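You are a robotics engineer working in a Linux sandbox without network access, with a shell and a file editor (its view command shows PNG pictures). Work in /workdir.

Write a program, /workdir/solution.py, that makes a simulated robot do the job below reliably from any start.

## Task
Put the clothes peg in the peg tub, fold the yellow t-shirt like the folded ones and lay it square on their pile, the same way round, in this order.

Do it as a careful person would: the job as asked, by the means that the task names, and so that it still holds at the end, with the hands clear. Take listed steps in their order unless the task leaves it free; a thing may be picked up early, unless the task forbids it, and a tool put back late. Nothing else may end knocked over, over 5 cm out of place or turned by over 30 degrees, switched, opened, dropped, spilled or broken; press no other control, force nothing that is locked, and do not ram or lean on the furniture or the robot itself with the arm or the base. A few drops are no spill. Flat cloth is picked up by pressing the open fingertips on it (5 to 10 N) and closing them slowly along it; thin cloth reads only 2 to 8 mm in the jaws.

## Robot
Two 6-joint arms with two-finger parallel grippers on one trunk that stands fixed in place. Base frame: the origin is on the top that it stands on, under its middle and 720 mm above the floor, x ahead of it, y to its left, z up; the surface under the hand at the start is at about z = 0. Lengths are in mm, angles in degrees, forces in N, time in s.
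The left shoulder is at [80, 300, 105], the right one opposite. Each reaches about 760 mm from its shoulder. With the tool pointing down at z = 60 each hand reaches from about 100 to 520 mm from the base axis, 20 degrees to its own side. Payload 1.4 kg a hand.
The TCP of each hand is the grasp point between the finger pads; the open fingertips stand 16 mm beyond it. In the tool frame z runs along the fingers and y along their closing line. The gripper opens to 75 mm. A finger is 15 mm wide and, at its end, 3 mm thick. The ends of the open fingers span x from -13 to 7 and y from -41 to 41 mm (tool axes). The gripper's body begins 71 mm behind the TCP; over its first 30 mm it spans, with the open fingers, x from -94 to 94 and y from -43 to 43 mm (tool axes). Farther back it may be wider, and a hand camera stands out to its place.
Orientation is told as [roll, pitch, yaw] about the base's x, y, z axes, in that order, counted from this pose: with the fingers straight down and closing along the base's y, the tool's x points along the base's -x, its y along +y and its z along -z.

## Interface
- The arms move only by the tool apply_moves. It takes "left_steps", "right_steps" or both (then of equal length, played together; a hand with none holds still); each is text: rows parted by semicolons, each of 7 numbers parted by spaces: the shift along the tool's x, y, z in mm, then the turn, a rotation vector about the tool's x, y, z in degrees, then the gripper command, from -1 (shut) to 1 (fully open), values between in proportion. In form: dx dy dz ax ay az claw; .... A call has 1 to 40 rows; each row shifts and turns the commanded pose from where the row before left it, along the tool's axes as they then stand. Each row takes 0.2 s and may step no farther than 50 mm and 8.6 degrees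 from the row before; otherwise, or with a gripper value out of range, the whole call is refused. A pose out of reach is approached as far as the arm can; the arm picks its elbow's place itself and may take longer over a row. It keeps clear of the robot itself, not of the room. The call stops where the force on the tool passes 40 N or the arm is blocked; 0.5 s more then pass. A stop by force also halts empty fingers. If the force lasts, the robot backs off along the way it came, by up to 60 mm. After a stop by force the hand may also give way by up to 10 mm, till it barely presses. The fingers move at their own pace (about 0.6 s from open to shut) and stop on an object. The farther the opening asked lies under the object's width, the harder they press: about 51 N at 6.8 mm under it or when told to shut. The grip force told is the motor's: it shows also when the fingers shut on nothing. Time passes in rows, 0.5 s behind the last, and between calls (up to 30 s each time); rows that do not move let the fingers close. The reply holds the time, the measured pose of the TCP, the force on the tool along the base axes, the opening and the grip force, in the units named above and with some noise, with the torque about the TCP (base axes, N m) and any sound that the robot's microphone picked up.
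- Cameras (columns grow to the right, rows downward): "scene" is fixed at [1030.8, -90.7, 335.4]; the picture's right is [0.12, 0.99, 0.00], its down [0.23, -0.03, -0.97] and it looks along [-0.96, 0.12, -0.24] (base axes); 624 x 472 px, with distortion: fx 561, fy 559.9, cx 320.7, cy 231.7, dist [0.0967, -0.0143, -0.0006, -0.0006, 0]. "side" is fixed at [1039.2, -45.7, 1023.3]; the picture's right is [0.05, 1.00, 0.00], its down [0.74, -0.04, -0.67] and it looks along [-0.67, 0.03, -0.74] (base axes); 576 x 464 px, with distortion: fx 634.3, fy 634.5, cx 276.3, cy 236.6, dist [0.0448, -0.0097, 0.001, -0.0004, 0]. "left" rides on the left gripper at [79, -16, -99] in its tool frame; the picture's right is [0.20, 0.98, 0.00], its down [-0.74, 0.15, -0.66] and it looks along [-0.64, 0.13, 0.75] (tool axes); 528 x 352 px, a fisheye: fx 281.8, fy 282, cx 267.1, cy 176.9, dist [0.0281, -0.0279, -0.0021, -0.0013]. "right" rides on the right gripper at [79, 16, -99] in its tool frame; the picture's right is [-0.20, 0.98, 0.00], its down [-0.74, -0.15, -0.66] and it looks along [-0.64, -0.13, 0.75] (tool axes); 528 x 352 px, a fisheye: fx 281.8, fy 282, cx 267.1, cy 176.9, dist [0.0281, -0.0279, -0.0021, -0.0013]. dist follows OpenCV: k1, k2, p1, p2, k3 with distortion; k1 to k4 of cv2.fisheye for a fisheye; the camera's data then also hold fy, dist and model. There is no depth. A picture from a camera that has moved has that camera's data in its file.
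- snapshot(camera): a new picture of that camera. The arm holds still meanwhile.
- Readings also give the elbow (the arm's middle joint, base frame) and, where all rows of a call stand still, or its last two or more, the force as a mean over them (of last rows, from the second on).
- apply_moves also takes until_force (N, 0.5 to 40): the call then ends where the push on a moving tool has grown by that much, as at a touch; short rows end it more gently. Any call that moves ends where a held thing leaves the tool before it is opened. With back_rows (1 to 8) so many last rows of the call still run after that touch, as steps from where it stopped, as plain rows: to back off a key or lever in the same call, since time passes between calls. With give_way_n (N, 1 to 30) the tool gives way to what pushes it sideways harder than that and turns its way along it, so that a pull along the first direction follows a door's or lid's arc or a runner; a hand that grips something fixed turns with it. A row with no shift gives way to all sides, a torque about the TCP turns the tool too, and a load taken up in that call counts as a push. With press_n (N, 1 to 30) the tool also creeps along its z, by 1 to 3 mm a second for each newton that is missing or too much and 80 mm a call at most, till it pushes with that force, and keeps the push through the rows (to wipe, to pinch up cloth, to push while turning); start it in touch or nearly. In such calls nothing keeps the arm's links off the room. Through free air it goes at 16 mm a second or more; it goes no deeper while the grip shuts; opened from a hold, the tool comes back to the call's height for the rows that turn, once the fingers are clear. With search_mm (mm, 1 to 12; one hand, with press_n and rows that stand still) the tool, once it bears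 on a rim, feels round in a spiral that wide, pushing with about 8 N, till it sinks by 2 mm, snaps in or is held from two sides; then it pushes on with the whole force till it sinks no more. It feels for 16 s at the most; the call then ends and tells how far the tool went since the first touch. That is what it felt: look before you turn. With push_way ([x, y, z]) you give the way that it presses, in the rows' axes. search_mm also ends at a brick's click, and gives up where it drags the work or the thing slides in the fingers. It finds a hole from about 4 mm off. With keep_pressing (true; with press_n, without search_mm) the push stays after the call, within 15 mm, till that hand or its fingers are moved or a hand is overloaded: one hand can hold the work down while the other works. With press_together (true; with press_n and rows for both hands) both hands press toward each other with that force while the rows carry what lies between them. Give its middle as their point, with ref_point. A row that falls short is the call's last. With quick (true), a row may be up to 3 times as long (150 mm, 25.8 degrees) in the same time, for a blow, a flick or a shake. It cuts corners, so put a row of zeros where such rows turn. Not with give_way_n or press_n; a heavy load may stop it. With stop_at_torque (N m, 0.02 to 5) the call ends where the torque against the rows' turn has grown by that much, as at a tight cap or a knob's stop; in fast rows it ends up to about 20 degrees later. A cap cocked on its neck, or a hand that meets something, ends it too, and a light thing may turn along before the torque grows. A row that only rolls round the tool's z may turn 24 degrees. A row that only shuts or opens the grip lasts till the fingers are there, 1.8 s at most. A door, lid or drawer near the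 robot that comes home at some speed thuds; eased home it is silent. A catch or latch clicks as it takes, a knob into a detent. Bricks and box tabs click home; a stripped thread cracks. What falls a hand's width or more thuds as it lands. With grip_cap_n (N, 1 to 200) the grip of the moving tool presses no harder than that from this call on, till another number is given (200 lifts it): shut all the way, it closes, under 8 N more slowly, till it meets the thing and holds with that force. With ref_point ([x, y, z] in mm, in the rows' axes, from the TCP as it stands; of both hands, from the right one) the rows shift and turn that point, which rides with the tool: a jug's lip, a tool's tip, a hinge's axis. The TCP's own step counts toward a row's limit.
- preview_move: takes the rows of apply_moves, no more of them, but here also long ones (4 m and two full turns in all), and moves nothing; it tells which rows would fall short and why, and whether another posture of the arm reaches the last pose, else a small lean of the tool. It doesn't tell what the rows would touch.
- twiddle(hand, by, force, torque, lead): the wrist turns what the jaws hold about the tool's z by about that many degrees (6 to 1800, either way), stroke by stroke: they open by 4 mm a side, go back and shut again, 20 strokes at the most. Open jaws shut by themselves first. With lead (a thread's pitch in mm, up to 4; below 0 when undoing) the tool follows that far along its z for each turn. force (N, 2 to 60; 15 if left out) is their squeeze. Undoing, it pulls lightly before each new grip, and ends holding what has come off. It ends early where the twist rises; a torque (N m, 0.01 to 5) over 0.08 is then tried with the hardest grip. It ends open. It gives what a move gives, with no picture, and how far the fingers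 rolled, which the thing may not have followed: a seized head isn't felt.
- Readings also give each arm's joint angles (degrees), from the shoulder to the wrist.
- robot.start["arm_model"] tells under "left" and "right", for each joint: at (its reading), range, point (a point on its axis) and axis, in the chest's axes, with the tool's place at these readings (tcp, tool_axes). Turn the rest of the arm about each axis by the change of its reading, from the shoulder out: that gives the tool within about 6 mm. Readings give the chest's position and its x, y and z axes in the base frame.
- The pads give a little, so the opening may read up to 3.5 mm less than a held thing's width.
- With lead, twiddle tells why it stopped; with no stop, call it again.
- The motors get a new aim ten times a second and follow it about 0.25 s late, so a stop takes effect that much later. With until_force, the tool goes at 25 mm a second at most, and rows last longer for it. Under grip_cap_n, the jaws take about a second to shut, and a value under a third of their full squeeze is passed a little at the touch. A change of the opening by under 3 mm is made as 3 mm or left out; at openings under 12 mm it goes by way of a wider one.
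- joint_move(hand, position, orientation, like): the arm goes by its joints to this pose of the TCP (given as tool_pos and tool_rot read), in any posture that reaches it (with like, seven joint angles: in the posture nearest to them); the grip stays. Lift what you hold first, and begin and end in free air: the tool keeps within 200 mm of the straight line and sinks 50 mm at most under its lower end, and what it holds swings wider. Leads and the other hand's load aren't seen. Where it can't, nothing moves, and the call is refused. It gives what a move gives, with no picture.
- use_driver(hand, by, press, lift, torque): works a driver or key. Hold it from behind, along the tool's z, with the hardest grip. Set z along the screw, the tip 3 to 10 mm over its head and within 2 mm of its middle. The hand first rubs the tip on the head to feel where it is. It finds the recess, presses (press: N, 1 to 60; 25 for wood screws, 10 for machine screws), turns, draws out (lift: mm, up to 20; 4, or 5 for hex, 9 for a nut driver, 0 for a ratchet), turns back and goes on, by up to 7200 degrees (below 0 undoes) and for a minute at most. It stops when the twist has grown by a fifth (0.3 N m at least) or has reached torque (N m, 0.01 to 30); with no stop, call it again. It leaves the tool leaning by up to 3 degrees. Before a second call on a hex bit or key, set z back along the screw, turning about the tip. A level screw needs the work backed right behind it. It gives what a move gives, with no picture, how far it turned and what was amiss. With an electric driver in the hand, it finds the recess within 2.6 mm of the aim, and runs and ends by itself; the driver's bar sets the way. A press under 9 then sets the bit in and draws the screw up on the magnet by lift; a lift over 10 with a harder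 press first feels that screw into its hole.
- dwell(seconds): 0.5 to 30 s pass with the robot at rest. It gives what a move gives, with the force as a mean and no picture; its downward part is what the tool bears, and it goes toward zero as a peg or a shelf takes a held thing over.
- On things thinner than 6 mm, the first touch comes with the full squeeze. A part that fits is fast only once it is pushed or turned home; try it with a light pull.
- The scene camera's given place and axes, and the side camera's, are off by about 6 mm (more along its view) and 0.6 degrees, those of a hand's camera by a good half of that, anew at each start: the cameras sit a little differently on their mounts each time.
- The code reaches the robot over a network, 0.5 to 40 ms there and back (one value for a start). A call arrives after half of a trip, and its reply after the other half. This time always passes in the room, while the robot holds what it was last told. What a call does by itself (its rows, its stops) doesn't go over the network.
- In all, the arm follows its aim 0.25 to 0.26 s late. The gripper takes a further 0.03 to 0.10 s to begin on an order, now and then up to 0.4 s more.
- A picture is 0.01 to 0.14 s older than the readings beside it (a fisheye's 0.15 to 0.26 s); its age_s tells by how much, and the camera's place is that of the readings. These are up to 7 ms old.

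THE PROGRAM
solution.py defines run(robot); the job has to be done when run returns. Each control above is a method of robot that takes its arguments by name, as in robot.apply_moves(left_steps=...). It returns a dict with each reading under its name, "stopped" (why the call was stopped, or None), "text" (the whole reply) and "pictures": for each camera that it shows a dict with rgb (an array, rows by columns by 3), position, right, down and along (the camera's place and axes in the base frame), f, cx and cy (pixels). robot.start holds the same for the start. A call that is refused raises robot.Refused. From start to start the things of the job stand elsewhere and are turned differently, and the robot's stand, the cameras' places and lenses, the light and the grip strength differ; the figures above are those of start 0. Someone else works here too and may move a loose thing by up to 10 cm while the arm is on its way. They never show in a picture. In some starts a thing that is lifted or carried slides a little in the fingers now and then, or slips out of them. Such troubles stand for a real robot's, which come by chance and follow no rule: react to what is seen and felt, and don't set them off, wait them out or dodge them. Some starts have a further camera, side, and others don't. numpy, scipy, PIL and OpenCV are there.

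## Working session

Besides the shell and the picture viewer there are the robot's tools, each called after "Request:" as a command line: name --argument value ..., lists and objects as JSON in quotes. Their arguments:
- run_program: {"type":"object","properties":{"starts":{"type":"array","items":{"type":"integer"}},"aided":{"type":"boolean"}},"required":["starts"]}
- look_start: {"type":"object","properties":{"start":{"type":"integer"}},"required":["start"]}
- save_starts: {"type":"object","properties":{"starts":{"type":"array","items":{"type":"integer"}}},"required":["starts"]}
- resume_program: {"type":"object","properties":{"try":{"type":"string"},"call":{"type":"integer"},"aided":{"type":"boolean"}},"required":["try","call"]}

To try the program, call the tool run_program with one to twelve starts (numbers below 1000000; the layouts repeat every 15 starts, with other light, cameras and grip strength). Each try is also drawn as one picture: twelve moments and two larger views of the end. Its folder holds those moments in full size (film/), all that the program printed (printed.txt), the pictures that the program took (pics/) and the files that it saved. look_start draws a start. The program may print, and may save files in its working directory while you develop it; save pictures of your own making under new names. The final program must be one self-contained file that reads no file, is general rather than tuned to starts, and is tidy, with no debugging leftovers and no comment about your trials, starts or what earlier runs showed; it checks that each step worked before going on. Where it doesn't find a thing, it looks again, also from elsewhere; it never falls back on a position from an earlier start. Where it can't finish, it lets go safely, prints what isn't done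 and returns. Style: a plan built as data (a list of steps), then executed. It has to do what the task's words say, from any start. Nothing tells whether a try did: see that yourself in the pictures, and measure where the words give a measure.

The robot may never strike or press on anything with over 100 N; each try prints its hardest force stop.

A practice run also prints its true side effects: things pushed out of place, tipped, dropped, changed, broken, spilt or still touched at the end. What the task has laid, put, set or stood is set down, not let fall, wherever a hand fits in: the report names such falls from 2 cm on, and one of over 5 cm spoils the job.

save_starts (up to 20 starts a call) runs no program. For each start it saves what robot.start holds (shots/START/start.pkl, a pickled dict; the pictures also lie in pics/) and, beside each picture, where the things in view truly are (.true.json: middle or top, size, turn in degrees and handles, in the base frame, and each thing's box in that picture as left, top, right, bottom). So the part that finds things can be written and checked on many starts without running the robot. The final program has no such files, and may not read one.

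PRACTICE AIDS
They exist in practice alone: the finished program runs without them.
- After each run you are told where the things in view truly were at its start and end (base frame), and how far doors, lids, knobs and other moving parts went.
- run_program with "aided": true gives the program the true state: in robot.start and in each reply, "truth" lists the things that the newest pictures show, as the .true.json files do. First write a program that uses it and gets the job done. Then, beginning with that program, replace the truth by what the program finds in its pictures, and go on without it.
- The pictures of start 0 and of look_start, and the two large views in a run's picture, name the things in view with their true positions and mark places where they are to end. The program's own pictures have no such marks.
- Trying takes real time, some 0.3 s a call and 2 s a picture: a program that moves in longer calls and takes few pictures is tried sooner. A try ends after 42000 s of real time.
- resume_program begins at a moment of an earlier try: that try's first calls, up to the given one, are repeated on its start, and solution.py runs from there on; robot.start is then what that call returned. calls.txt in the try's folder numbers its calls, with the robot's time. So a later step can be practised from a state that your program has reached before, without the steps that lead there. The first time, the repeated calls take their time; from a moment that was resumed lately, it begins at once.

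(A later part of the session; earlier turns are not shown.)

```bash
cd /workdir; cat dev/dbg.py dev/harness.py dev/sum.sh dev/pick.py dev/packs.py dev/raw.py dev/sub.py dev/off.py
```

```text
import time, pickle, sys
LOG=open('log.txt','w'); T0=time.time(); THINGS={}; NCALL=[0]; REC=[]; CL=[]
def say(*a): print(*a,file=LOG,flush=True)
def I(v): return str(np.round(np.array(v,float)).astype(int).tolist()).replace(' ','')
def note(r):
    for t in r.get('truth') or []:
        n=t['name']
        if n.startswith('folded'): n+=str(int(t['centre'][2]//21))
        THINGS[n]=t
class Spy:
    def __init__(s,robot,start=None): s.r=robot; s.start=start or robot.start; s.Refused=robot.Refused; note(robot.start)
    def __getattr__(s,n):
        def f(**k):
            r=getattr(s.r,n)(**k); NCALL[0]+=1; note(r); return r
        return f
_move=Hands.move
def move(self,ways,*a,**k):
    t=self.reading['clock']; ok=_move(self,ways,*a,**k); L=self.reading; s=THINGS.get('yellow t-shirt'); f=sys._getframe(1)
    while f.f_code.co_name in('go','go_both'): f=f.f_back
    def one(h):
        p,R=self.pose(h); y=R[:,1]; w=[w for w in ways[h] if w.tip is not None]
        return f"|{h[0]} {I(self.tip(h))}"+(f"e{I(self.tip(h)-w[-1].tip)}" if w else '')+f" h{self.heading(h):.0f} t{np.degrees(np.arccos(-R[2,2])):.0f} lv{np.degrees(np.arcsin(y[2])):.0f} F{I(L[h+'_ft_force'])} op{L[h+'_opening']}"
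    say(f"[{NCALL[0]} {time.time()-T0:.0f}s {L['clock']:.0f}+{L['clock']-t:.1f}] {f.f_code.co_name}",*[x[:170] for x in L['text'].split('\n') if not x.startswith(('stops so far','left_','right_','left joints','right joints','chest','clock'))],*[one(h) for h in ways],*(['T',I(np.array(s['own_corners']+[s['neck']]))] if s and f.f_code.co_name in('overlook','view','stretch') else []))
    if f.f_code.co_name.startswith(SNAP) and ok: snap(self)
    return ok
SNAP=()
Hands.move=move
_pic=Hands.picture
def picture(self,hand):
    p=_pic(self,hand); p.call=NCALL[0]; p.truth=dict(THINGS); REC.append(p); return p
Hands.picture=picture
def dump(job):
    pickle.dump(dict(pics=[p.__dict__ for p in REC],errors={h:job.hands.arms[h].errors for h in HANDS},boxes={k:v.__dict__ for k,v in job.__dict__.items() if isinstance(v,Box)}),open('rec.pkl','wb'))
def snap(hands):
    try: hands.robot.snapshot(camera='side')
    except Exception as e: hands.robot.snapshot(camera='scene')

# ---- dev harness: steps with saved states
RESUME=None
def pack(v): return ('Box',v.__dict__) if isinstance(v,Box) else v
def unpack(v): return Box(**v[1]) if isinstance(v,tuple) and len(v)==2 and isinstance(v[0],str) and v[0]=='Box' else v
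def save_state(job,name):
    h=job.hands
    st=dict(start={k:v for k,v in h.robot.start.items() if k in('arm_model','chest position')},errors={k:a.errors for k,a in h.arms.items()},
            command=h.command,settled=h.settled,lag=h.lag,aperture=h.aperture,mounts=h.mounts,ncall=NCALL[0],things=dict(THINGS),
            attrs={k:pack(v) for k,v in job.__dict__.items() if k not in('hands','pics','pictures')})
    pickle.dump(st,open(f'state_{NCALL[0]:03d}_{name}.pkl','wb'))
def make_job(robot,cls):
    if RESUME is None: return cls(Spy(robot))
    import base64,zlib
    st=pickle.loads(zlib.decompress(base64.b64decode(RESUME))); THINGS.update(st['things']); NCALL[0]=st['ncall']
    spy=Spy(robot,{**st['start'],**robot.start,'pictures':{h:dict(rgb=0,position=[0]*3,right=[0]*3,down=[0]*3,along=[0]*3,f=1,cx=1,cy=1) for h in HANDS}})
    if 'left_tool_pos' not in spy.start: spy.start.update({k:v for k,v in robot.dwell(seconds=0.5).items() if k!='pictures'}); NCALL[0]+=1; note(spy.start)
    job=cls(spy); h=job.hands
    for k in HANDS: h.arms[k].errors=st['errors'][k]
    h.command,h.settled,h.lag,h.aperture,h.mounts=st['command'],st['settled'],st['lag'],st['aperture'],st['mounts']; job.__dict__.update({k:unpack(v) for k,v in st['attrs'].items()})
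    return job
def play(robot,steps):
    job=make_job(robot,Robot)
    try:
        for f in steps:
            say('==',f.__name__); f(job); save_state(job,f.__name__)
    except Exception:
        import traceback; say('FAILED',traceback.format_exc()[-700:])
    finally: dump(job)
# sum.sh run starts... : short story of each try
r=$1; shift
for s in "$@"; do echo "-- $s"; python3 - /workdir/runs/${r}_start$s/log.txt <<'P'
import sys,re
out=[];last=None
for l in open(sys.argv[1]):
    l=l.rstrip()
    m=re.match(r'\[(\d+) (\d+)s (\d+)\+\S+ (\w+)',l)
    if m:
        n=m[4]; t=m[2],m[3]
        if n=='take_up' or (n in('fold_inward','fold_in_half','carry_over') and last=='nip'): out.append(n[:6]+':'+'/'.join(re.findall(r'op([\d.]+)',l)))
        elif n in('draw_on','lay_shoulders_first','fetch_corner') and n!=last: out.append(n[:9])
        if 'reach' in l or 'stopped' in l: out.append('!'+l.split('] ',1)[1][:110])
        last=n
    elif l.startswith('fit'): out.append('\n  '+re.sub(r'\s+',' ',l).replace("'",''))
    elif l.startswith('=='): out.append(l[3:] if not re.search('look_round|pile$|peg|make_room',l) else '')
    elif l.strip(): out.append(l[:120] if not l.startswith(' ') else '')
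print(' '.join(o for o in out if o),t)
P
done
# pick.py run start:index ... : orthos of the index-th overlook ; env X window, R res, C columns
exec(open('/workdir/dev/off.py').read())
run=sys.argv[1]; ims=[]; res=float(os.environ.get('R',1.4)); C=int(os.environ.get('C',3))
X=[int(v) for v in os.environ.get('X','30,600,-300,340').split(',')]
for a in sys.argv[2:]:
    s,*ks=a.split(':'); d=f'{run}_start{s}'; P=load(d)
    G=[g for g in groups_of(P)[int(os.environ.get('SKIP',8)):] if len(g)==2 and {p.hand for p in g}=={'left','right'}]
    for k in ks:
        if not -len(G)<=int(k)<len(G): continue
        im=ortho(G[int(k)],*X,res=res,z=float(os.environ.get('Z',3))); cv2.putText(im,f'{s}:{k}',(5,18),0,.6,(255,255,255),2); ims.append(im)
while len(ims)%C: ims.append(ims[0]*0)
cv2.imwrite('/workdir/view/a.png',np.vstack([np.hstack(ims[i:i+C]) for i in range(0,len(ims),C)]))
# packs.py run start:idx ... : ortho of single pictures about a point; env Z, W (half window), C
exec(open('/workdir/dev/off.py').read())
run=sys.argv[1]; ims=[]; C=int(os.environ.get('C',4)); W=int(os.environ.get('W',165)); R=float(os.environ.get('R',0.95))
for a in sys.argv[2:]:
    s,*ks=a.split(':'); P=load(f'{run}_start{s}')
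    for k in ks:
        p=P[int(k)]; t=p.truth['yellow t-shirt']; c=np.mean(t['corners'],0); x0,y0=c[0]-W,c[1]-W
        im=ortho([p],x0,x0+2*W-.01,y0,y0+2*W-.01,z=c[2]+float(os.environ.get('Z',8)),res=R)
        g=np.float32(im); m=np.percentile(g[...,2],90); im=np.uint8(np.clip(255*(g/m*0.93)**1.8,0,255)); draw(im,np.array(t['corners']),x0,y0,R,(0,0,255))
        cv2.putText(im,f'{s}:{k}',(5,18),0,.6,(255,255,255),2); ims.append(im)
while len(ims)%C: ims.append(ims[0]*0)
cv2.imwrite('/workdir/view/a.png',np.vstack([np.hstack(ims[i:i+C]) for i in range(0,len(ims),C)]))
# raw.py run start:idx:idx ... : raw hand pictures (negative idx OK); env C columns, S scale
exec(open('/workdir/dev/off.py').read())
run=sys.argv[1]; ims=[]; C=int(os.environ.get('C',3)); S=float(os.environ.get('S',0.85))
for a in sys.argv[2:]:
    s,*ks=a.split(':'); P=load(f'{run}_start{s}')
    for k in ks:
        im=cv2.resize(P[int(k)].rgb[...,::-1],None,fx=S,fy=S,interpolation=cv2.INTER_AREA).copy(); cv2.putText(im,f'{s}:{k}',(5,18),0,.6,(255,255,255),2); ims.append(im)
while len(ims)%C: ims.append(ims[0]*0)
cv2.imwrite('/workdir/view/a.png',np.vstack([np.hstack(ims[i:i+C]) for i in range(0,len(ims),C)]))
def sub(f,a,b):
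    f='/workdir/dev/src/'+f; s=open(f).read(); assert s.count(a)==1,(f,s.count(a),a); open(f,'w').write(s.replace(a,b))
def cut(f,start,end,b):
    f='/workdir/dev/src/'+f; s=open(f).read(); i=s.index(start); j=s.index(end,i+1) if end else len(s); open(f,'w').write(s[:i]+b+s[j:])
import glob,pickle,sys,os
exec(''.join(open(f).read() for f in sorted(glob.glob('/workdir/dev/src/*.py'))))
def load(run):
    d=pickle.load(open(f'/workdir/runs/{run}/rec.pkl','rb')); pics=[]
    for s in d['pics']:
        p=Picture.__new__(Picture); p.__dict__=s; pics.append(p)
    return pics
def ortho(pics,x0=40,x1=640,y0=-340,y1=340,z=3,res=1.0,marks=True,each=False):
    X,Y=np.meshgrid(np.arange(x0,x1,res),np.arange(y0,y1,res),indexing='ij'); P=np.dstack([X,Y,np.full(X.shape,z)])
    out=np.zeros((*X.shape,3),np.uint8); best=np.full(X.shape,1e9)
    for p in pics:
        px=np.float32(p.project(P)); s=cv2.remap(np.float32(p.free),px,None,cv2.INTER_LINEAR)>.99
        d=np.linalg.norm(P-p.position,axis=-1); d=d*d/(p.position[2]-z); s&=d<best; best[s]=d[s]
        out[s]=cv2.remap(p.rgb,px,None,cv2.INTER_CUBIC)[s]
    im=out[...,::-1].copy(); c=lambda q:(int((q[1]-y0)/res),int((q[0]-x0)/res))
    for x in range(0,701,100):
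        for y in range(-700,801,100): cv2.circle(im,c((x,y)),2,(255,255,255) if x!=300 and y else (0,0,0),-1)
    t=getattr(pics[-1],'truth',{}).get('yellow t-shirt')
    if t and marks:
        for i,q in enumerate(t['own_corners']+[t['neck']]): cv2.circle(im,c(q),3,(0,0,255),-1); cv2.putText(im,str(i),c(q),0,.5,(0,0,255))
    return im
def groups_of(p):
    G=[]
    for q in p:
        if G and q.call==G[-1][-1].call+1: G[-1].append(q)
        else: G.append([q])
    return G
def boxes(run): return {k:Box(**v) for k,v in pickle.load(open(f'/workdir/runs/{run}/rec.pkl','rb'))['boxes'].items()}
I=lambda v:np.round(v).astype(int).tolist()
def draw(im,pts,x0,y0,res,col,closed=True): cv2.polylines(im,[np.int32(np.c_[(pts[:,1]-y0)/res,(pts[:,0]-x0)/res])],closed,col,1)
def arms_of(run):
    st=pickle.load(open(sorted(glob.glob(f'/workdir/runs/{run}/state_*'))[0],'rb')); A={h:Arm(st['start']['arm_model'][h],np.array(st['start']['chest position'])) for h in HANDS}
    for h in HANDS: A[h].errors=st['errors'][h]
    return A
```

```bash
cd /workdir; ls runs | tail -30; X=20,600,-300,300 R=1.75 C=4 python3 dev/pick.py 048 135:-5:-3 137:-5:-3 138:-5:-3 139:-5:-3 140:-5:-3 141:-5:-3 144:-5:-3 147:-5:-3
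```

```text
043_start115
043_start118
043_start119
044_start15
045_start120
045_start121
045_start122
045_start123
045_start124
045_start125
045_start126
045_start128
045_start129
045_start130
045_start132
045_start133
046_start0
047_start0
048_start135
048_start136
048_start137
048_start138
048_start139
048_start140
048_start141
048_start142
048_start144
048_start145
048_start147
048_start149
```

View /workdir/view/a.png

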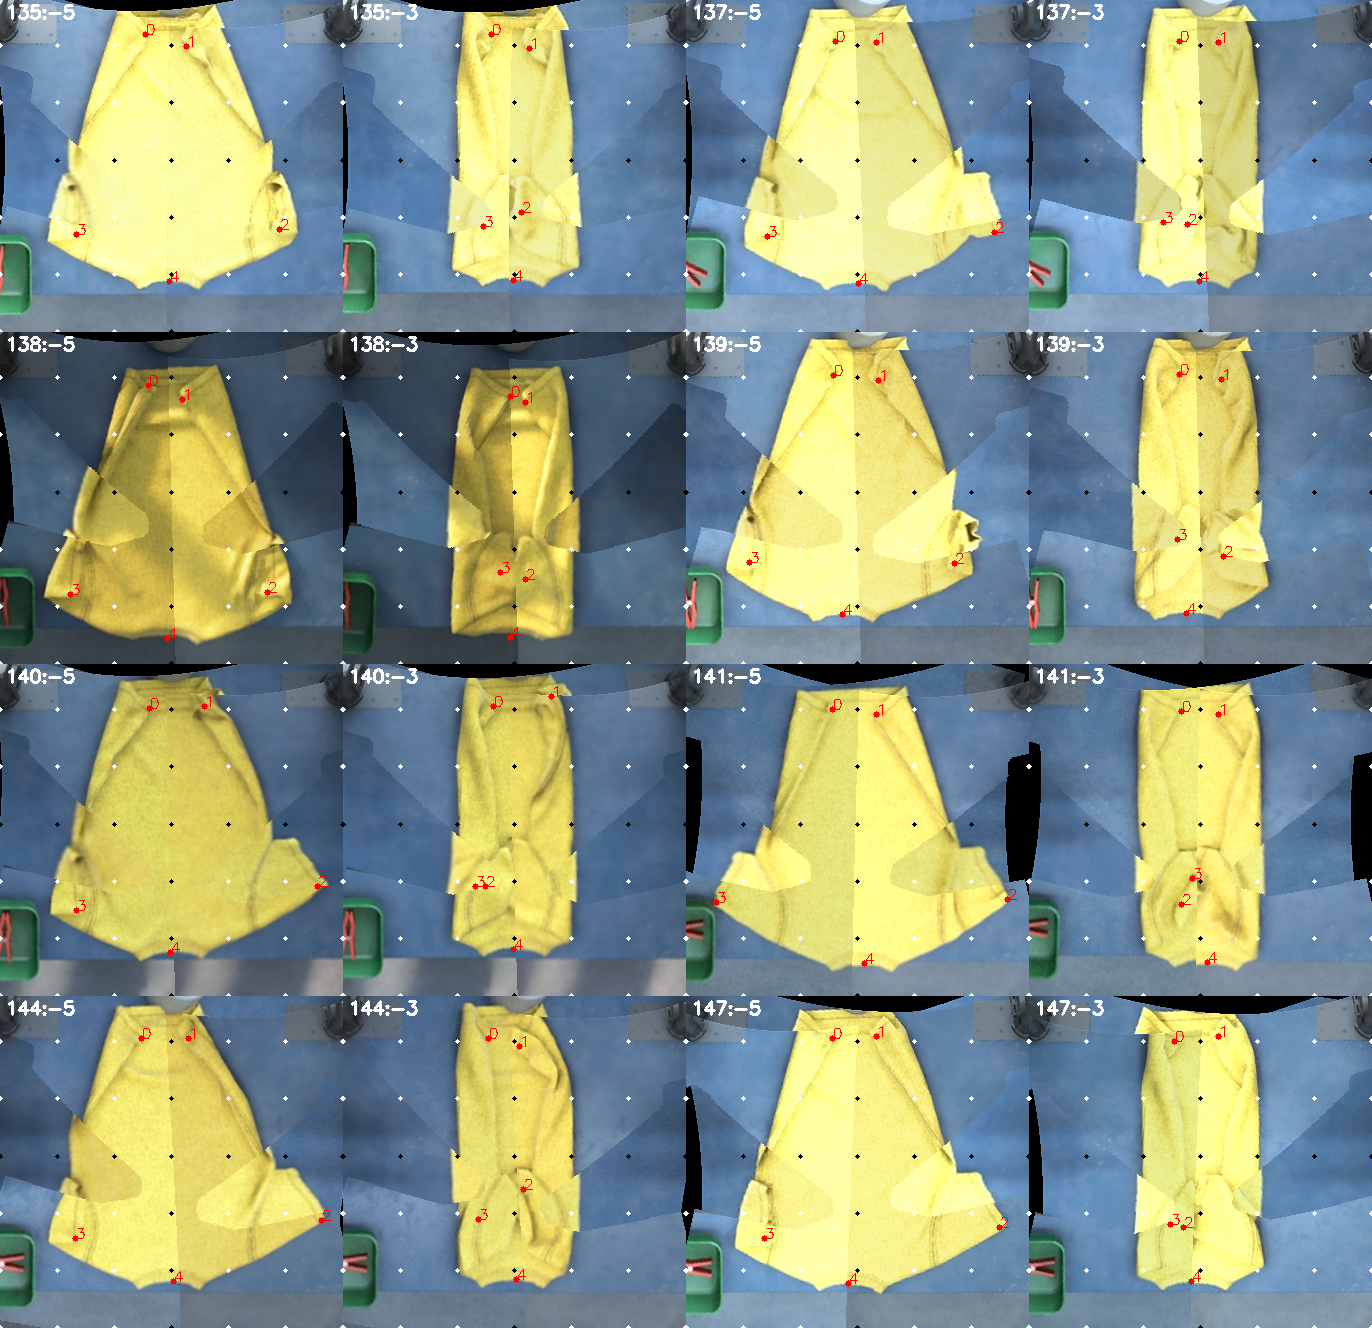

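```bash
cd /workdir; python3 dev/raw.py 048 135:-6 137:-6 138:-6 139:-6 140:-6 141:-6 138:-4 140:-4 141:-4 138:-3 140:-3 141:-3; cat runs/048_start138/log.txt | tail -32 | cut -c1-330
```

```text
[142 1473s 171+1.9] overlook |l [337,193,329] h99 t61 lv-35 F[-3,-4,-5] op75.0 |r [341,-192,329] h-98 t61 lv33 F[1,0,0] op75.0 T [[116,-39,16],[144,19,10],[455,21,5],[480,-176,17],[555,-6,-11]]
[145 1477s 172+1.7] nip |r [410,-196,81]e[0,-2,4] h-22 t5 lv5 F[9,1,2] op40.0
[146 1477s 173+0.7] nip |r [410,-196,42]e[1,-1,3] h-22 t5 lv5 F[1,0,3] op40.0
[147 1478s 174+0.7] nip |r [410,-196,17]e[0,-1,1] h-22 t4 lv4 F[-3,-1,0] op40.0
[148 1504s 176+1.8] nip |r [411,-182,-1]e[-5,-4,1] h-22 t3 lv3 F[-3,-3,7] op3.6
[149 1570s 178+2.4] fold_inward |r [421,-24,26]e[1,0,3] h18 t21 lv-19 F[3,4,1] op3.4
[150 1614s 180+1.9] fold_inward |r [399,26,76]e[0,-2,-5] h17 t23 lv-14 F[8,10,2] op14.4
== fold_in_half
[151 1616s 182+1.9] overlook |l [337,193,329] h98 t61 lv-35 F[-1,-1,-1] op75.0 |r [344,-193,329] h-98 t61 lv33 F[4,-2,5] op74.8 T [[133,-7,7],[143,19,11],[453,20,5],[441,-24,5],[554,-7,-12]]
[154 1619s 184+1.9] nip |l [506,97,85]e[3,1,3] h-3 t19 lv-11 F[11,-4,4] op47.1 |r [503,-104,80]e[0,2,-2] h3 t18 lv10 F[8,2,4] op46.8
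[155 1619s 184+0.8] nip |l [504,95,43]e[1,-1,-1] h-3 t18 lv-10 F[13,-4,2] op47.1 |r [502,-103,42]e[-1,3,-3] h3 t18 lv10 F[4,2,1] op46.8
[156 1620s 185+0.7] nip |l [503,97,22]e[0,1,0] h-3 t18 lv-10 F[-1,0,0] op47.1 |r [502,-107,22]e[-1,-1,0] h3 t18 lv10 F[9,3,1] op46.8
[157 1653s 187+1.7] nip |l [502,83,3]e[0,9,3] h-2 t18 lv-9 F[-7,5,6] op4.5 |r [501,-94,2]e[-2,-10,1] h2 t18 lv10 F[0,0,7] op3.8
[158 1693s 188+1.5] fold_in_half |l [573,88,39]e[-1,-1,1] h-19 t40 lv-13 F[4,-2,0] op4.2 |r [572,-99,38]e[-2,1,0] h20 t40 lv13 F[7,2,0] op3.6
[160 1802s 192+4.1] fold_in_half |l [228,95,28]e[1,0,4] h-146 t36 lv31 F[1,0,1] op4.0 |r [228,-94,26]e[1,0,2] h146 t36 lv-31 F[-4,-1,-2] op3.6
[162 1834s 195+2.2] fold_in_half |l [267,156,150]e[0,1,0] h-110 t18 lv15 F[-2,2,-4] op22.0 |r [267,-155,150]e[0,-1,0] h110 t18 lv-15 F[1,1,1] op21.6
== lay_on_pile
variant (55, 130)
[164 1837s 197+2.5] overlook |l [337,195,334] h98 t61 lv-36 F[0,0,1] op75.0 |r [342,-191,328] h-98 t61 lv33 F[-2,4,-5] op74.9 T [[206,-12,6],[221,17,8],[323,66,20],[285,-68,10],[191,-9,15]]
pack [280,-9] -1 [228,252] out [-34,16] badge [21,3]
[167 1841s 199+2.2] lay_on_pile |r [272,-476,382] h-41 t59 lv3 F[1,3,-7] op74.9
[169 1843s 201+1.5] nip |l [254,103,85]e[1,1,2] h-1 t14 lv-14 F[-1,-1,4] op56.0
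[170 1844s 202+0.7] nip |l [253,102,49]e[0,1,3] h-1 t14 lv-14 F[4,0,1] op56.0
[171 1848s 202+0.7] nip |l [254,104,22]e[0,2,-1] h-1 t14 lv-14 F[1,0,2] op56.0
[172 1890s 204+1.8] nip |l [255,78,3]e[2,2,4] h-1 t14 lv-14 F[2,3,13] op5.1
[173 2088s 210+5.5] lay_on_pile |l [186,606,88]e[3,-6,1] h-7 t9 lv-8 F[-2,-8,-2] op4.9
[175 2126s 212+1.9] lay_on_pile |l [187,664,150]e[-2,7,-3] h-8 t10 lv8 F[0,0,-1] op19.9
== look
[177 2127s 213+1.4] view |l [253,558,264] h-54 t40 lv27 F[2,2,2] op75.0 T [[140,490,68],[145,536,76],[245,580,85],[222,437,66],[116,514,70]]
[179 2130s 215+2.5] view |l [220,443,276] h162 t37 lv-36 F[1,-1,1] op75.0 T [[140,490,68],[145,536,76],[245,580,85],[222,437,66],[116,514,70]]
[181 2132s 217+1.7] overlook |l [336,196,332] h99 t61 lv-35 F[-1,-1,0] op75.0 |r [345,-193,330] h-99 t61 lv33 F[1,-1,1] op74.9 T [[140,490,68],[145,536,76],[245,580,85],[222,437,66],[116,514,70]]
end {'centre': [223.0, 514.0, 70.0], 'corners': [[126.0, 640.0, 67.0], [102.0, 427.0, 48.0], [327.0, 409.0, 50.0], [322.0, 617.0, 75.0]], 'top_z': 107.0, 'own_corners': [[140.0, 490.0, 68.0], [145.0, 536.0, 76.0], [245.0, 580.0, 85.0], [222.0, 437.0, 66.0]], 'lies_open': 0.3, 'neck': [116.0, 514.0, 70.0]}
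```

View /workdir/view/a.png

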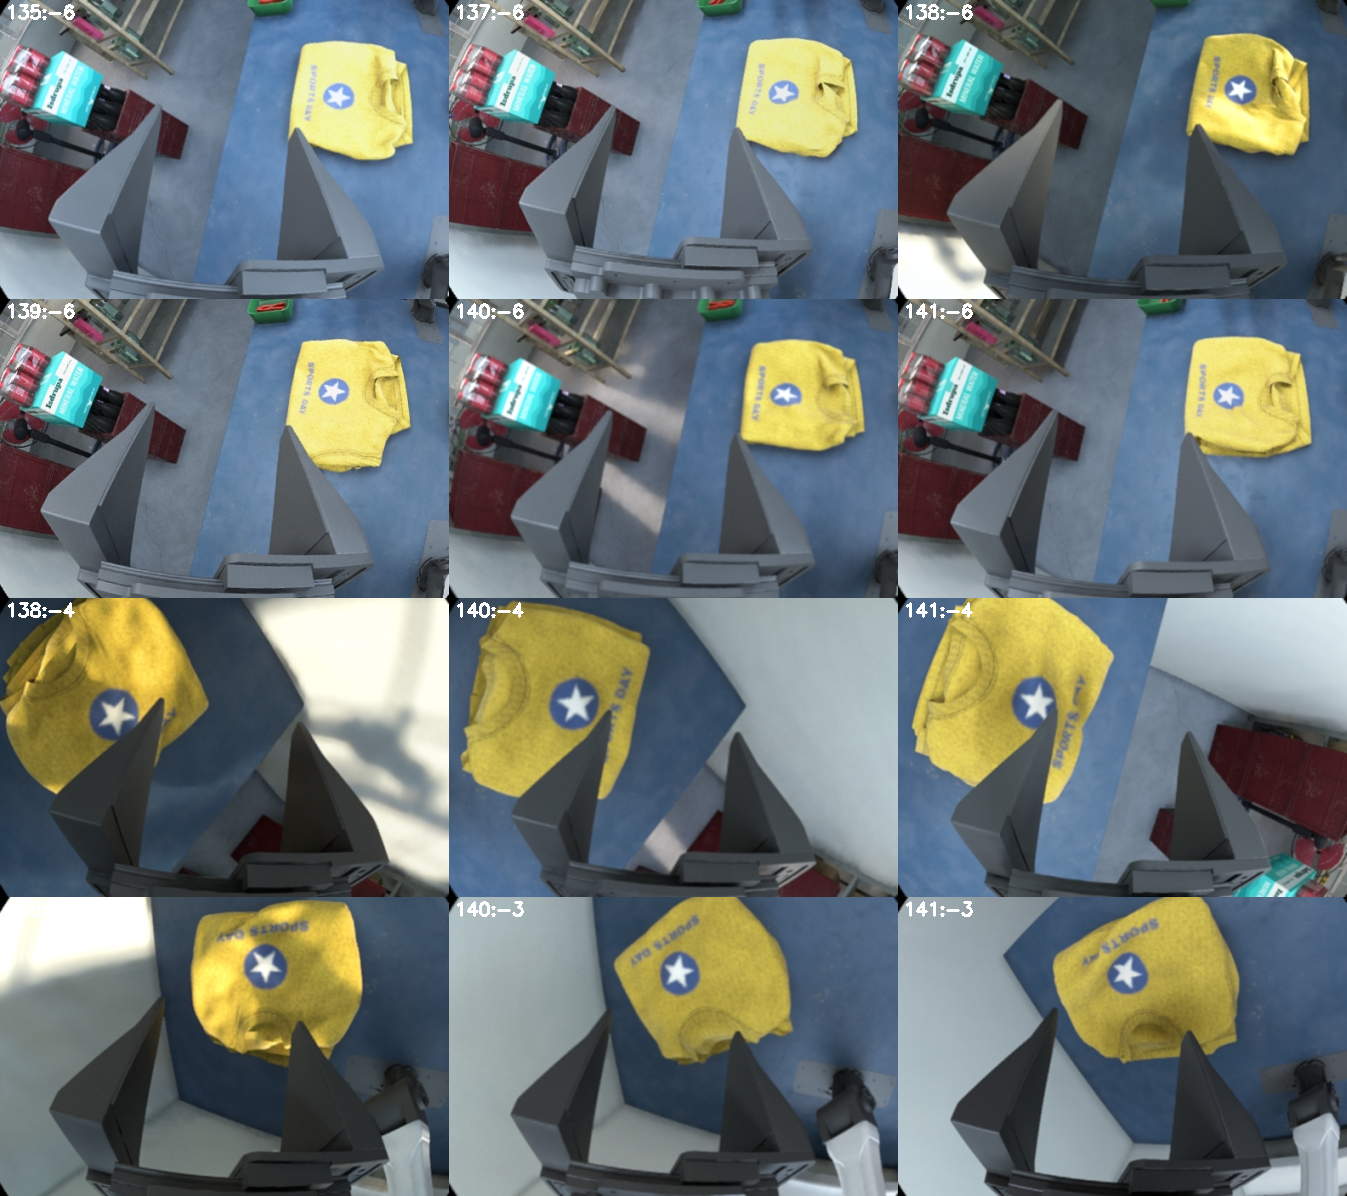

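```bash
cd /workdir; bash dev/sum.sh 045 121 130 | cut -c1-400; bash dev/sum.sh 048 136 142 149 | cut -c1-400; X=0,560,-480,360 R=2.45 C=4 python3 dev/pick.py 048 136:0:1:2:3:4:5:6:7 142:0:1:2:3:4:5:6:7 149:0:1:2:3:4:5:6:7
```

```text
-- 121
spread_shirt 
  fit face 1 hem None take_u:2.2 take_u:4.8 span 508 draw_on 
  fit face 1 hem ([205,154], -6, 298) dragged 25 take_u:2.0/2.0 span 307 draw_on !draw_on left hand out of reach, approached as far as the arm can: row 18 (row 18: the arm would meet the other RECOVER a move was cut short (stopped in row 19 (left hand): the arm was blocked (arm near the other arm); the commanded 
  fit face -1 hem None take_u:2.2 take_u:3.5 span 524 draw_on 
  fit face -1 hem ([411,80], -168, 331) dragged 25 take_u:2.0/2.0 span 341 draw_on !draw_on left hand out of reach, approached as far as the arm can: row 20 (row 20: the arm would meet the other RECOVER a move was cut short (stopped in row 20 (left hand): the arm was blocked (arm near the other arm); the commanded 
  fit face 1 hem ([215,2], 2, 340) FAILED Traceback (most recent call last): SystemError: enough ('2175', '202')
-- 130
spread_shirt 
  fit face 1 hem None take_u:2.1 take_u:3.1 span 509 draw_on 
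  fit face 1 hem ([336,87], -172, 337) dragged 25 take_u:2.1/2.3 span 330 draw_on !draw_on stopped in row 20 (left hand): the arm was blocked (arm near the other arm); the commanded pose is now RECOVER a move was cut short (stopped in row 20 (left hand): the arm was blocked (arm near the other arm); the commanded FAILED Traceback (most recent call last): <run_path>.Trouble: the t-shirt isn't to be
-- 136
spread_shirt 
  fit None face 1 hem None take_u:2.2 take_u:4.3 span 480 draw_on 
  fit ends face -1 hem None take_u:2.9/2.1 span 581 draw_on 
  fit ends face 1 hem None take_u:3.5/2.2 span 536 draw_on 
  fit ends face 1 hem ([352,71], -175, 347) take_u:2.0/2.7 span 333 draw_on 
  fit hem face 1 hem ([416,152], -148, 322) FAILED Traceback (most recent call last): SystemError: enough ('1878', '190')
-- 142
spread_shirt 
  fit None face 1 hem None take_u:2.8 take_u:2.3 span 548 draw_on 
  fit ends face -1 hem ([388,-71], -174, 352) take_u:2.5/1.8 span 347 draw_on 
  fit hem face 1 hem None take_u:5.0/5.0 span 390 take_u:2.3 span 468 draw_on 
  fit ends face 1 hem ([355,-190], 179, 368) take_u:4.8/2.2 span 326 draw_on fold_sleeves fold_i:3.5 fold_i:3.7 fold_in_half fold_i:6.0/6.7 variant (90, 130) pack [325,-72] 2 [221,285] out [-44,30] badge [-37,12] look end {'centre': [287.0, 289.0, 59.0], 'corners': [[164.0, 417.0, 75.0], [259.0, 136.0, 4.0], [395.0, 182.0, 31.0], [318.0 ('2784', '282')
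-- 149
spread_shirt 
  fit None face 1 hem None take_u:2.3 take_u:2.0 span 540 draw_on 
  fit ends face 1 hem ([421,-169], -176, 327) take_u:2.6/2.8 span 317 draw_on 
  fit hem face 1 hem None take_u:2.3/5.0 span 358 span 340 draw_on 
  fit hem face 1 hem ([355,-110], -172, 327) take_u:2.6/2.5 span 333 span 328 draw_on 
  fit hem face 1 hem None FAILED Traceback (most recent call last): SystemError: enough ('2240', '201')
```

View /workdir/view/a.png

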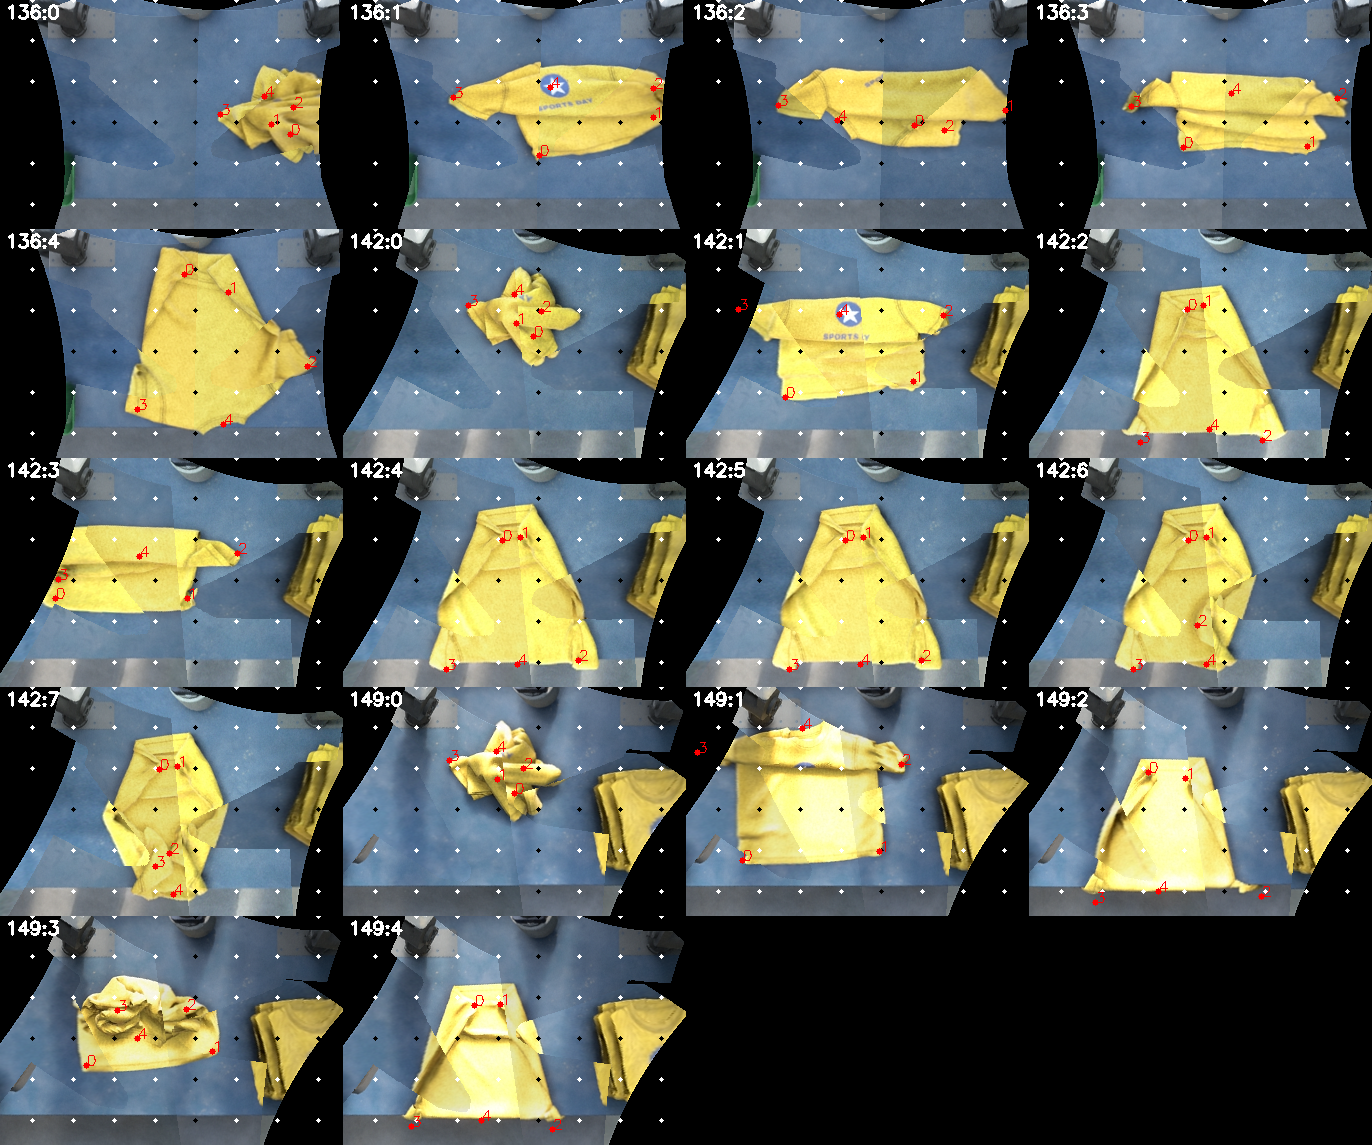

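```bash
cd /workdir; for s in 135 137 138 139 140 141 144 147; do echo "-- $s"; awk '/== fold_in_half/,0' runs/048_start$s/log.txt | grep -v "^==" | awk 'NR==1||/T \[\[/&&NR<12||/nip.*op[0-9]\./||/lay_on_pile .l/||/^pack/||/^end/||/fold_in_half .l .2[0-9][0-9],[0-9]*,[0-9][0-9]\]/' | sed -e 's/overlook.*T /T /' -e 's/^\[[^]]*\] //' | cut -c1-200; done; cat dev/mock.py dev/t_mock.py
```

```text
-- 135
T [[81,-40,7],[105,27,9],[392,12,5],[417,-54,5],[510,-2,2]]
nip |l [451,93,0]e[-1,11,1] h-0 t10 lv-10 F[-3,2,5] op4.3 |r [451,-91,3]e[-1,-10,4] h0 t10 lv10 F[-4,-3,6] op4.3
fold_in_half |l [230,97,25]e[3,-1,1] h-146 t36 lv31 F[2,0,0] op4.0 |r [229,-99,26]e[3,0,2] h147 t36 lv-32 F[-5,0,-1] op4.0
T [[198,-36,5],[229,31,7],[308,59,11],[328,-73,14],[198,-3,9]]
pack [278,-4] -1 [232,238] out [-27,10] badge [27,4]
nip |l [280,82,7]e[1,4,8] h-1 t15 lv-15 F[-1,5,11] op6.1
lay_on_pile |l [214,652,85]e[4,-8,-1] h7 t11 lv-7 F[-4,-11,-5] op5.8
lay_on_pile |l [202,710,150]e[-2,6,-2] h7 t15 lv8 F[-4,-10,-6] op19.8
end {'centre': [260.0, 518.0, 52.0], 'corners': [[130.0, 672.0, 71.0], [261.0, 314.0, 2.0], [374.0, 510.0, 52.0], [199.0, 692.0, 77.0]], 'top_z': 103.0, 'own_corners': [[238.0, 368.0, 13.0], [190.0, 4
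-- 137
T [[93,-37,10],[94,32,9],[412,-23,17],[409,-64,5],[512,-2,2]]
nip |l [451,79,4]e[-1,9,5] h-0 t11 lv-10 F[-4,3,5] op5.3 |r [450,-87,0]e[-2,-8,1] h1 t10 lv10 F[-3,-3,7] op4.4
fold_in_half |l [231,90,26]e[3,0,2] h-146 t37 lv32 F[2,1,2] op4.8 |r [228,-86,28]e[1,2,4] h146 t36 lv-32 F[3,3,3] op4.2
T [[211,-41,11],[215,29,8],[282,55,11],[312,-71,17],[197,-1,13]]
pack [277,1] -2 [229,240] out [-28,19] badge [31,4]
nip |l [232,90,5]e[0,5,6] h-2 t13 lv-13 F[0,3,14] op6.4
lay_on_pile |l [231,618,89]e[4,-9,0] h-22 t8 lv-8 F[-5,-9,-6] op3.5
lay_on_pile |l [242,681,152]e[-2,12,-3] h-23 t9 lv9 F[6,10,6] op19.6
end {'centre': [266.0, 434.0, 44.0], 'corners': [[156.0, 591.0, 75.0], [217.0, 237.0, 4.0], [356.0, 337.0, 23.0], [230.0, 649.0, 73.0]], 'top_z': 99.0, 'own_corners': [[227.0, 310.0, 13.0], [190.0, 44
-- 138
T [[133,-7,7],[143,19,11],[453,20,5],[441,-24,5],[554,-7,-12]]
nip |l [502,83,3]e[0,9,3] h-2 t18 lv-9 F[-7,5,6] op4.5 |r [501,-94,2]e[-2,-10,1] h2 t18 lv10 F[0,0,7] op3.8
fold_in_half |l [228,95,28]e[1,0,4] h-146 t36 lv31 F[1,0,1] op4.0 |r [228,-94,26]e[1,0,2] h146 t36 lv-31 F[-4,-1,-2] op3.6
T [[206,-12,6],[221,17,8],[323,66,20],[285,-68,10],[191,-9,15]]
pack [280,-9] -1 [228,252] out [-34,16] badge [21,3]
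nip |l [255,78,3]e[2,2,4] h-1 t14 lv-14 F[2,3,13] op5.1
lay_on_pile |l [186,606,88]e[3,-6,1] h-7 t9 lv-8 F[-2,-8,-2] op4.9
lay_on_pile |l [187,664,150]e[-2,7,-3] h-8 t10 lv8 F[0,0,-1] op19.9
end {'centre': [223.0, 514.0, 70.0], 'corners': [[126.0, 640.0, 67.0], [102.0, 427.0, 48.0], [327.0, 409.0, 50.0], [322.0, 617.0, 75.0]], 'top_z': 107.0, 'own_corners': [[140.0, 490.0, 68.0], [145.0, 
-- 139
T [[94,-36,12],[103,37,13],[412,40,5],[383,-41,8],[512,-25,2]]
nip |l [452,100,-2]e[-2,10,-1] h-1 t10 lv-10 F[-3,4,5] op4.3 |r [451,-97,0]e[-3,-8,1] h-0 t10 lv10 F[8,-1,9] op4.6
fold_in_half |l [231,104,27]e[2,1,3] h-146 t36 lv32 F[-1,0,3] op3.8 |r [229,-108,27]e[0,-2,3] h146 t36 lv-31 F[1,-1,2] op4.0
T [[213,-69,13],[219,5,13],[250,94,1],[304,-78,5],[199,-23,6]]
pack [281,-17] -1 [234,287] out [-41,16] badge [31,-11]
nip |l [256,98,1]e[-2,10,2] h-1 t12 lv-12 F[0,3,10] op5.9
lay_on_pile |l [279,727,87]e[0,-7,1] h-29 t7 lv7 F[-4,-10,-4] op5.8
lay_on_pile |l [304,780,152]e[3,6,0] h-31 t23 lv23 F[-7,-10,-6] op19.7
end {'centre': [283.0, 540.0, 45.0], 'corners': [[181.0, 668.0, 68.0], [236.0, 330.0, 5.0], [395.0, 462.0, 6.0], [317.0, 753.0, 31.0]], 'top_z': 92.0, 'own_corners': [[237.0, 403.0, 11.0], [199.0, 490
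-- 140
T [[95,-36,10],[76,65,21],[410,-51,10],[409,-69,5],[519,-2,2]]
nip |l [460,81,3]e[-2,8,3] h-0 t11 lv-10 F[5,0,6] op4.0 |r [459,-89,2]e[-3,-9,3] h1 t11 lv10 F[-2,-3,5] op4.3
fold_in_half |l [230,89,26]e[1,-3,2] h-146 t36 lv32 F[2,2,4] op3.6 |r [230,-90,26]e[1,1,2] h147 t36 lv-32 F[2,-1,3] op4.0
T [[198,-36,8],[185,64,21],[330,62,20],[328,-57,13],[175,5,8]]
pack [275,-8] -1 [235,230] out [-28,18] badge [32,15]
nip |l [302,71,5]e[1,2,6] h-1 t14 lv-14 F[-1,3,12] op6.6
lay_on_pile |l [196,646,86]e[3,-5,1] h27 t16 lv-13 F[1,-2,0] op6.3
lay_on_pile |l [169,695,148]e[-2,5,-3] h27 t18 lv-0 F[0,-3,-4] op20.1
end {'centre': [236.0, 560.0, 72.0], 'corners': [[94.0, 619.0, 80.0], [167.0, 417.0, 58.0], [368.0, 520.0, 52.0], [267.0, 705.0, 76.0]], 'top_z': 99.0, 'own_corners': [[174.0, 480.0, 80.0], [126.0, 56
-- 141
T [[103,-34,10],[108,31,14],[441,-33,5],[396,-14,28],[542,12,2]]
nip |l [488,80,3]e[-2,6,3] h-2 t15 lv-10 F[-4,3,6] op4.1 |r [489,-86,5]e[-1,-11,5] h2 t16 lv9 F[-1,-2,8] op3.8
fold_in_half |l [229,90,26]e[2,0,2] h-146 t36 lv31 F[-2,-1,3] op3.8 |r [228,-88,26]e[1,1,2] h146 t37 lv-32 F[1,1,3] op3.8
T [[184,-35,8],[193,39,11],[348,110,12],[327,-112,18],[203,3,14]]
pack [274,-4] 1 [235,248] out [-27,15] badge [37,3]
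nip |l [271,88,2]e[-2,5,3] h1 t14 lv-14 F[-2,5,12] op7.8
lay_on_pile |l [336,601,88]e[2,-9,2] h-12 t11 lv-6 F[8,8,4] op7.6
lay_on_pile |l [343,662,148]e[1,8,-4] h-12 t17 lv10 F[7,8,5] op19.4
end {'centre': [332.0, 508.0, 67.0], 'corners': [[190.0, 418.0, 34.0], [417.0, 386.0, 45.0], [438.0, 601.0, 82.0], [214.0, 616.0, 72.0]], 'top_z': 111.0, 'own_corners': [[214.0, 458.0, 74.0], [245.0, 
-- 144
T [[94,-46,10],[109,9,9],[358,16,21],[411,-63,5],[516,3,2]]
nip |l [461,78,2]e[-1,7,2] h-1 t11 lv-10 F[-3,3,4] op3.8 |r [461,-81,5]e[-1,-9,5] h1 t11 lv10 F[-3,-4,6] op5.1
fold_in_half |l [229,86,26]e[2,1,2] h-146 t36 lv31 F[1,2,2] op3.8 |r [229,-85,28]e[2,0,4] h146 t36 lv-32 F[4,0,3] op4.8
T [[207,-54,14],[222,3,8],[339,88,14],[309,-43,5],[185,2,15]]
pack [277,-13] -1 [235,249] out [-29,19] badge [33,8]
nip |l [261,77,4]e[-2,3,5] h-0 t14 lv-14 F[-1,6,13] op8.3
lay_on_pile |l [318,716,87]e[2,-9,0] h-18 t10 lv8 F[-7,-13,-5] op4.5
lay_on_pile |l [331,775,152]e[2,7,-1] h-18 t28 lv26 F[6,10,6] op20.5
end {'centre': [316.0, 567.0, 54.0], 'corners': [[220.0, 414.0, 2.0], [301.0, 391.0, 14.0], [367.0, 720.0, 80.0], [261.0, 760.0, 75.0]], 'top_z': 100.0, 'own_corners': [[259.0, 435.0, 14.0], [255.0, 5
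-- 147
T [[99,-46,14],[90,31,15],[425,-29,13],[419,-52,5],[520,-15,2]]
nip |l [461,89,1]e[-3,8,1] h-1 t11 lv-10 F[-2,4,6] op4.0 |r [462,-91,0]e[-2,-7,0] h1 t11 lv10 F[-3,-4,6] op3.8
fold_in_half |l [229,94,24]e[0,-1,0] h-146 t36 lv31 F[-4,2,0] op4.0 |r [228,-98,25]e[0,-1,1] h146 t36 lv-31 F[4,0,2] op3.6
T [[203,-48,12],[193,28,11],[309,70,20],[342,-49,5],[205,-4,12]]
pack [276,-1] -1 [234,244] out [-34,15] badge [31,-10]
nip |l [284,92,3]e[-2,7,4] h-1 t14 lv-14 F[-2,4,11] op8.4
lay_on_pile |l [187,630,86]e[3,-7,-1] h17 t14 lv-12 F[-2,-6,-3] op4.8
lay_on_pile |l [168,685,152]e[-1,6,-1] h18 t15 lv3 F[3,10,6] op19.6
end {'centre': [253.0, 490.0, 52.0], 'corners': [[115.0, 636.0, 72.0], [253.0, 294.0, 4.0], [371.0, 481.0, 38.0], [222.0, 660.0, 80.0]], 'top_z': 103.0, 'own_corners': [[232.0, 355.0, 27.0], [219.0, 3
# kinematic mock: checks reach and code paths with synthetic silhouettes
exec(open('/workdir/dev/off.py').read())
LAY=[(222,584,101),(256,515,115),(237,533,70),(198,532,85),(244,624,60),(213,570,120),(315,529,81),(285,341,65),(264,559,65),(301,643,73),(177,630,87),(290,500,95),(208,552,111),(345,590,109),(323,239,94)]
ST=pickle.load(open(sorted(glob.glob('/workdir/runs/041_start81/state_*'))[3],'rb'))
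class Fake:
    def __init__(s):
        s.A=arms_of('041_start81'); s.pose={h:s.A[h].forward(LOOK)[:2] for h in HANDS}; s.op={h:75. for h in HANDS}; s.t=0; s.worst=[]
        s.start={**ST['start'],**s.read(),'pictures':{h:dict(rgb=0,position=[0]*3,right=[0]*3,down=[0]*3,along=[0]*3,f=1,cx=1,cy=1) for h in HANDS}}
    def read(s):
        r=dict(text='',stopped=None,clock=s.t)
        for h in HANDS:
            p,R=s.pose[h]; j=np.zeros(7); j[s.A[h].used]=s.A[h].inverse(p,R)[0]
            r.update({h+'_tool_pos':p,h+'_tool_rot':Rotation.from_matrix(R@DOWN).as_euler('xyz',degrees=True),h+'_joint angles':j,h+'_opening':s.op[h]})
        return r
    def apply_moves(s,**k):
        for h in HANDS:
            for row in k.get(h+'_steps','').split(';'):
                if not row.strip(): continue
                v=np.array(row.split(),float); p,R=s.pose[h]; j0=s.A[h].inverse(p,R)[0]
                s.pose[h]=p+R@v[:3],R@Rotation.from_rotvec(v[3:6],degrees=True).as_matrix(); s.op[h]=max((v[6]+1)*37.5,2.5)
                j,m=s.A[h].inverse(*s.pose[h]); s.worst.append((float(m),np.abs(j-j0).max()))
        s.t+=0.5+0.2*max(len(k.get(h+'_steps','').split(';')) for h in HANDS); return s.read()
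_mv=Hands.move
def mv(self,ways,**k):
    f=sys._getframe(1)
    while f.f_code.co_name in('go','go_both'): f=f.f_back
    self.robot.worst=[]
    for h,L in ways.items():
        for i,w in enumerate(L):
            if w.tip is None: continue
            tcp=w.tip-w.tool@TIP; self.arms[h].shut=max(self.aperture[h],w.opening or 0)<SHUT; p,R=self.arms[h].within_reach(tcp,w.tool); d=norm(p-tcp); a=np.degrees(norm(rotation_vector(R@w.tool.T)))
            if d>3 or a>ANG: print(f'   {f.f_code.co_name} {h} way{i} {I(w.tip)} shift {d:.0f} turn {a:.0f}')
    ok=_mv(self,ways,**k); W=np.array(self.robot.worst)
    if W[:,0].min()<0.5 or W[:,1].max()>30: print('  ',f.f_code.co_name,'margin',round(W[:,0].min()),'jump',round(W[:,1].max()))
    return ok
Hands.move=mv; ANG=float(os.environ.get('ANG',12))
def synth(job,poly):
    global coloured
    m=filled(poly)&(GRID[...,0]<front(job)+10); coloured=lambda *a,**k:(m,~m); return Cloth([],job.table,job.pile)
def mock(i):
    x,y,yaw=LAY[i]; job=Robot(Fake()); job.hands.mounts=ST['mounts']
    for h in HANDS: job.hands.arms[h].errors=ST['errors'][h]
    job.hands.picture=lambda h:None
    f={1:490,7:490,14:490,10:440}.get(i,540); r={1:-415,7:-615,14:-615}.get(i,-365)
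    job.pile=Box(np.array([x,y],float),yaw-90,np.array([244.,215]),62); job.table=Box(np.array([(f-100)/2,(800+r)/2]),0,np.array([f+100,800.-r]))
    job.tub=Box(job.table.corners(-62)[1],0,np.array([105.,105]),50)
    job.middle=clear_line(job)
    return job
def rect(fr,a,b,w): return fr.point(np.array([a,a,b,b]),np.array([-w,w,w,-w]))
exec(open('/workdir/dev/mock.py').read())
UP=OUTLINE*[-1,1]+[LENGTH,0]
for i in map(int,sys.argv[1:]):
    job=mock(i); print('layout',i)
    job.cloth=lambda *a,**k:(job.overlook(),synth(job,poly))[1]
    fr=Box(np.array([front(job)-60,job.middle]),180,np.array([0,340.])); poly=fr.point(*np.minimum(UP,[300,999]).T)
    def stretch(job,x,y,z,h,*a): job.go_both([level_pair(job,380,y,320,290,h),level_pair(job,x,y,z,312,h)],**BRISK); return 322
    c=job.cloth(); print(' hem?',c.hem() is not None, next_lay(job,c,'ends','right')); fr=job.shirt; print(' hem',I(fr.middle),'pleat',round(job.pleat))
    fr=replace(fr,middle=fr.point(-job.pleat,0)); poly=fr.point(*np.maximum(UP,[job.pleat,-999]).T); print(' spread',lies_spread(job,job.cloth())); fold_sleeves(job)
    poly=rect(fr,job.pleat,LENGTH,100); fold_in_half(job); x=job.hands.tip('left')[0]
    p=Box(np.array([fr.middle[0]+120+max(min(275,front(job)-150)-fr.middle[0]-120,job.pleat+30),job.middle]),0,np.array([240,210.])); print(' pack',I(p.middle)); poly=p.corners(); _c=course; L=[]
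    def course(*a): r=_c(*a); L.append((a[2:],r)); return r
    lay_on_pile(job); course=_c; print(' along,bend',L[-1][0],'err',round(L[-1][1][1][-1].heading-job.pile.heading),'gap',round(min(q.outside([60,300]) for q in L[-1][1][1])),' t',round(job.hands.robot.t))
```

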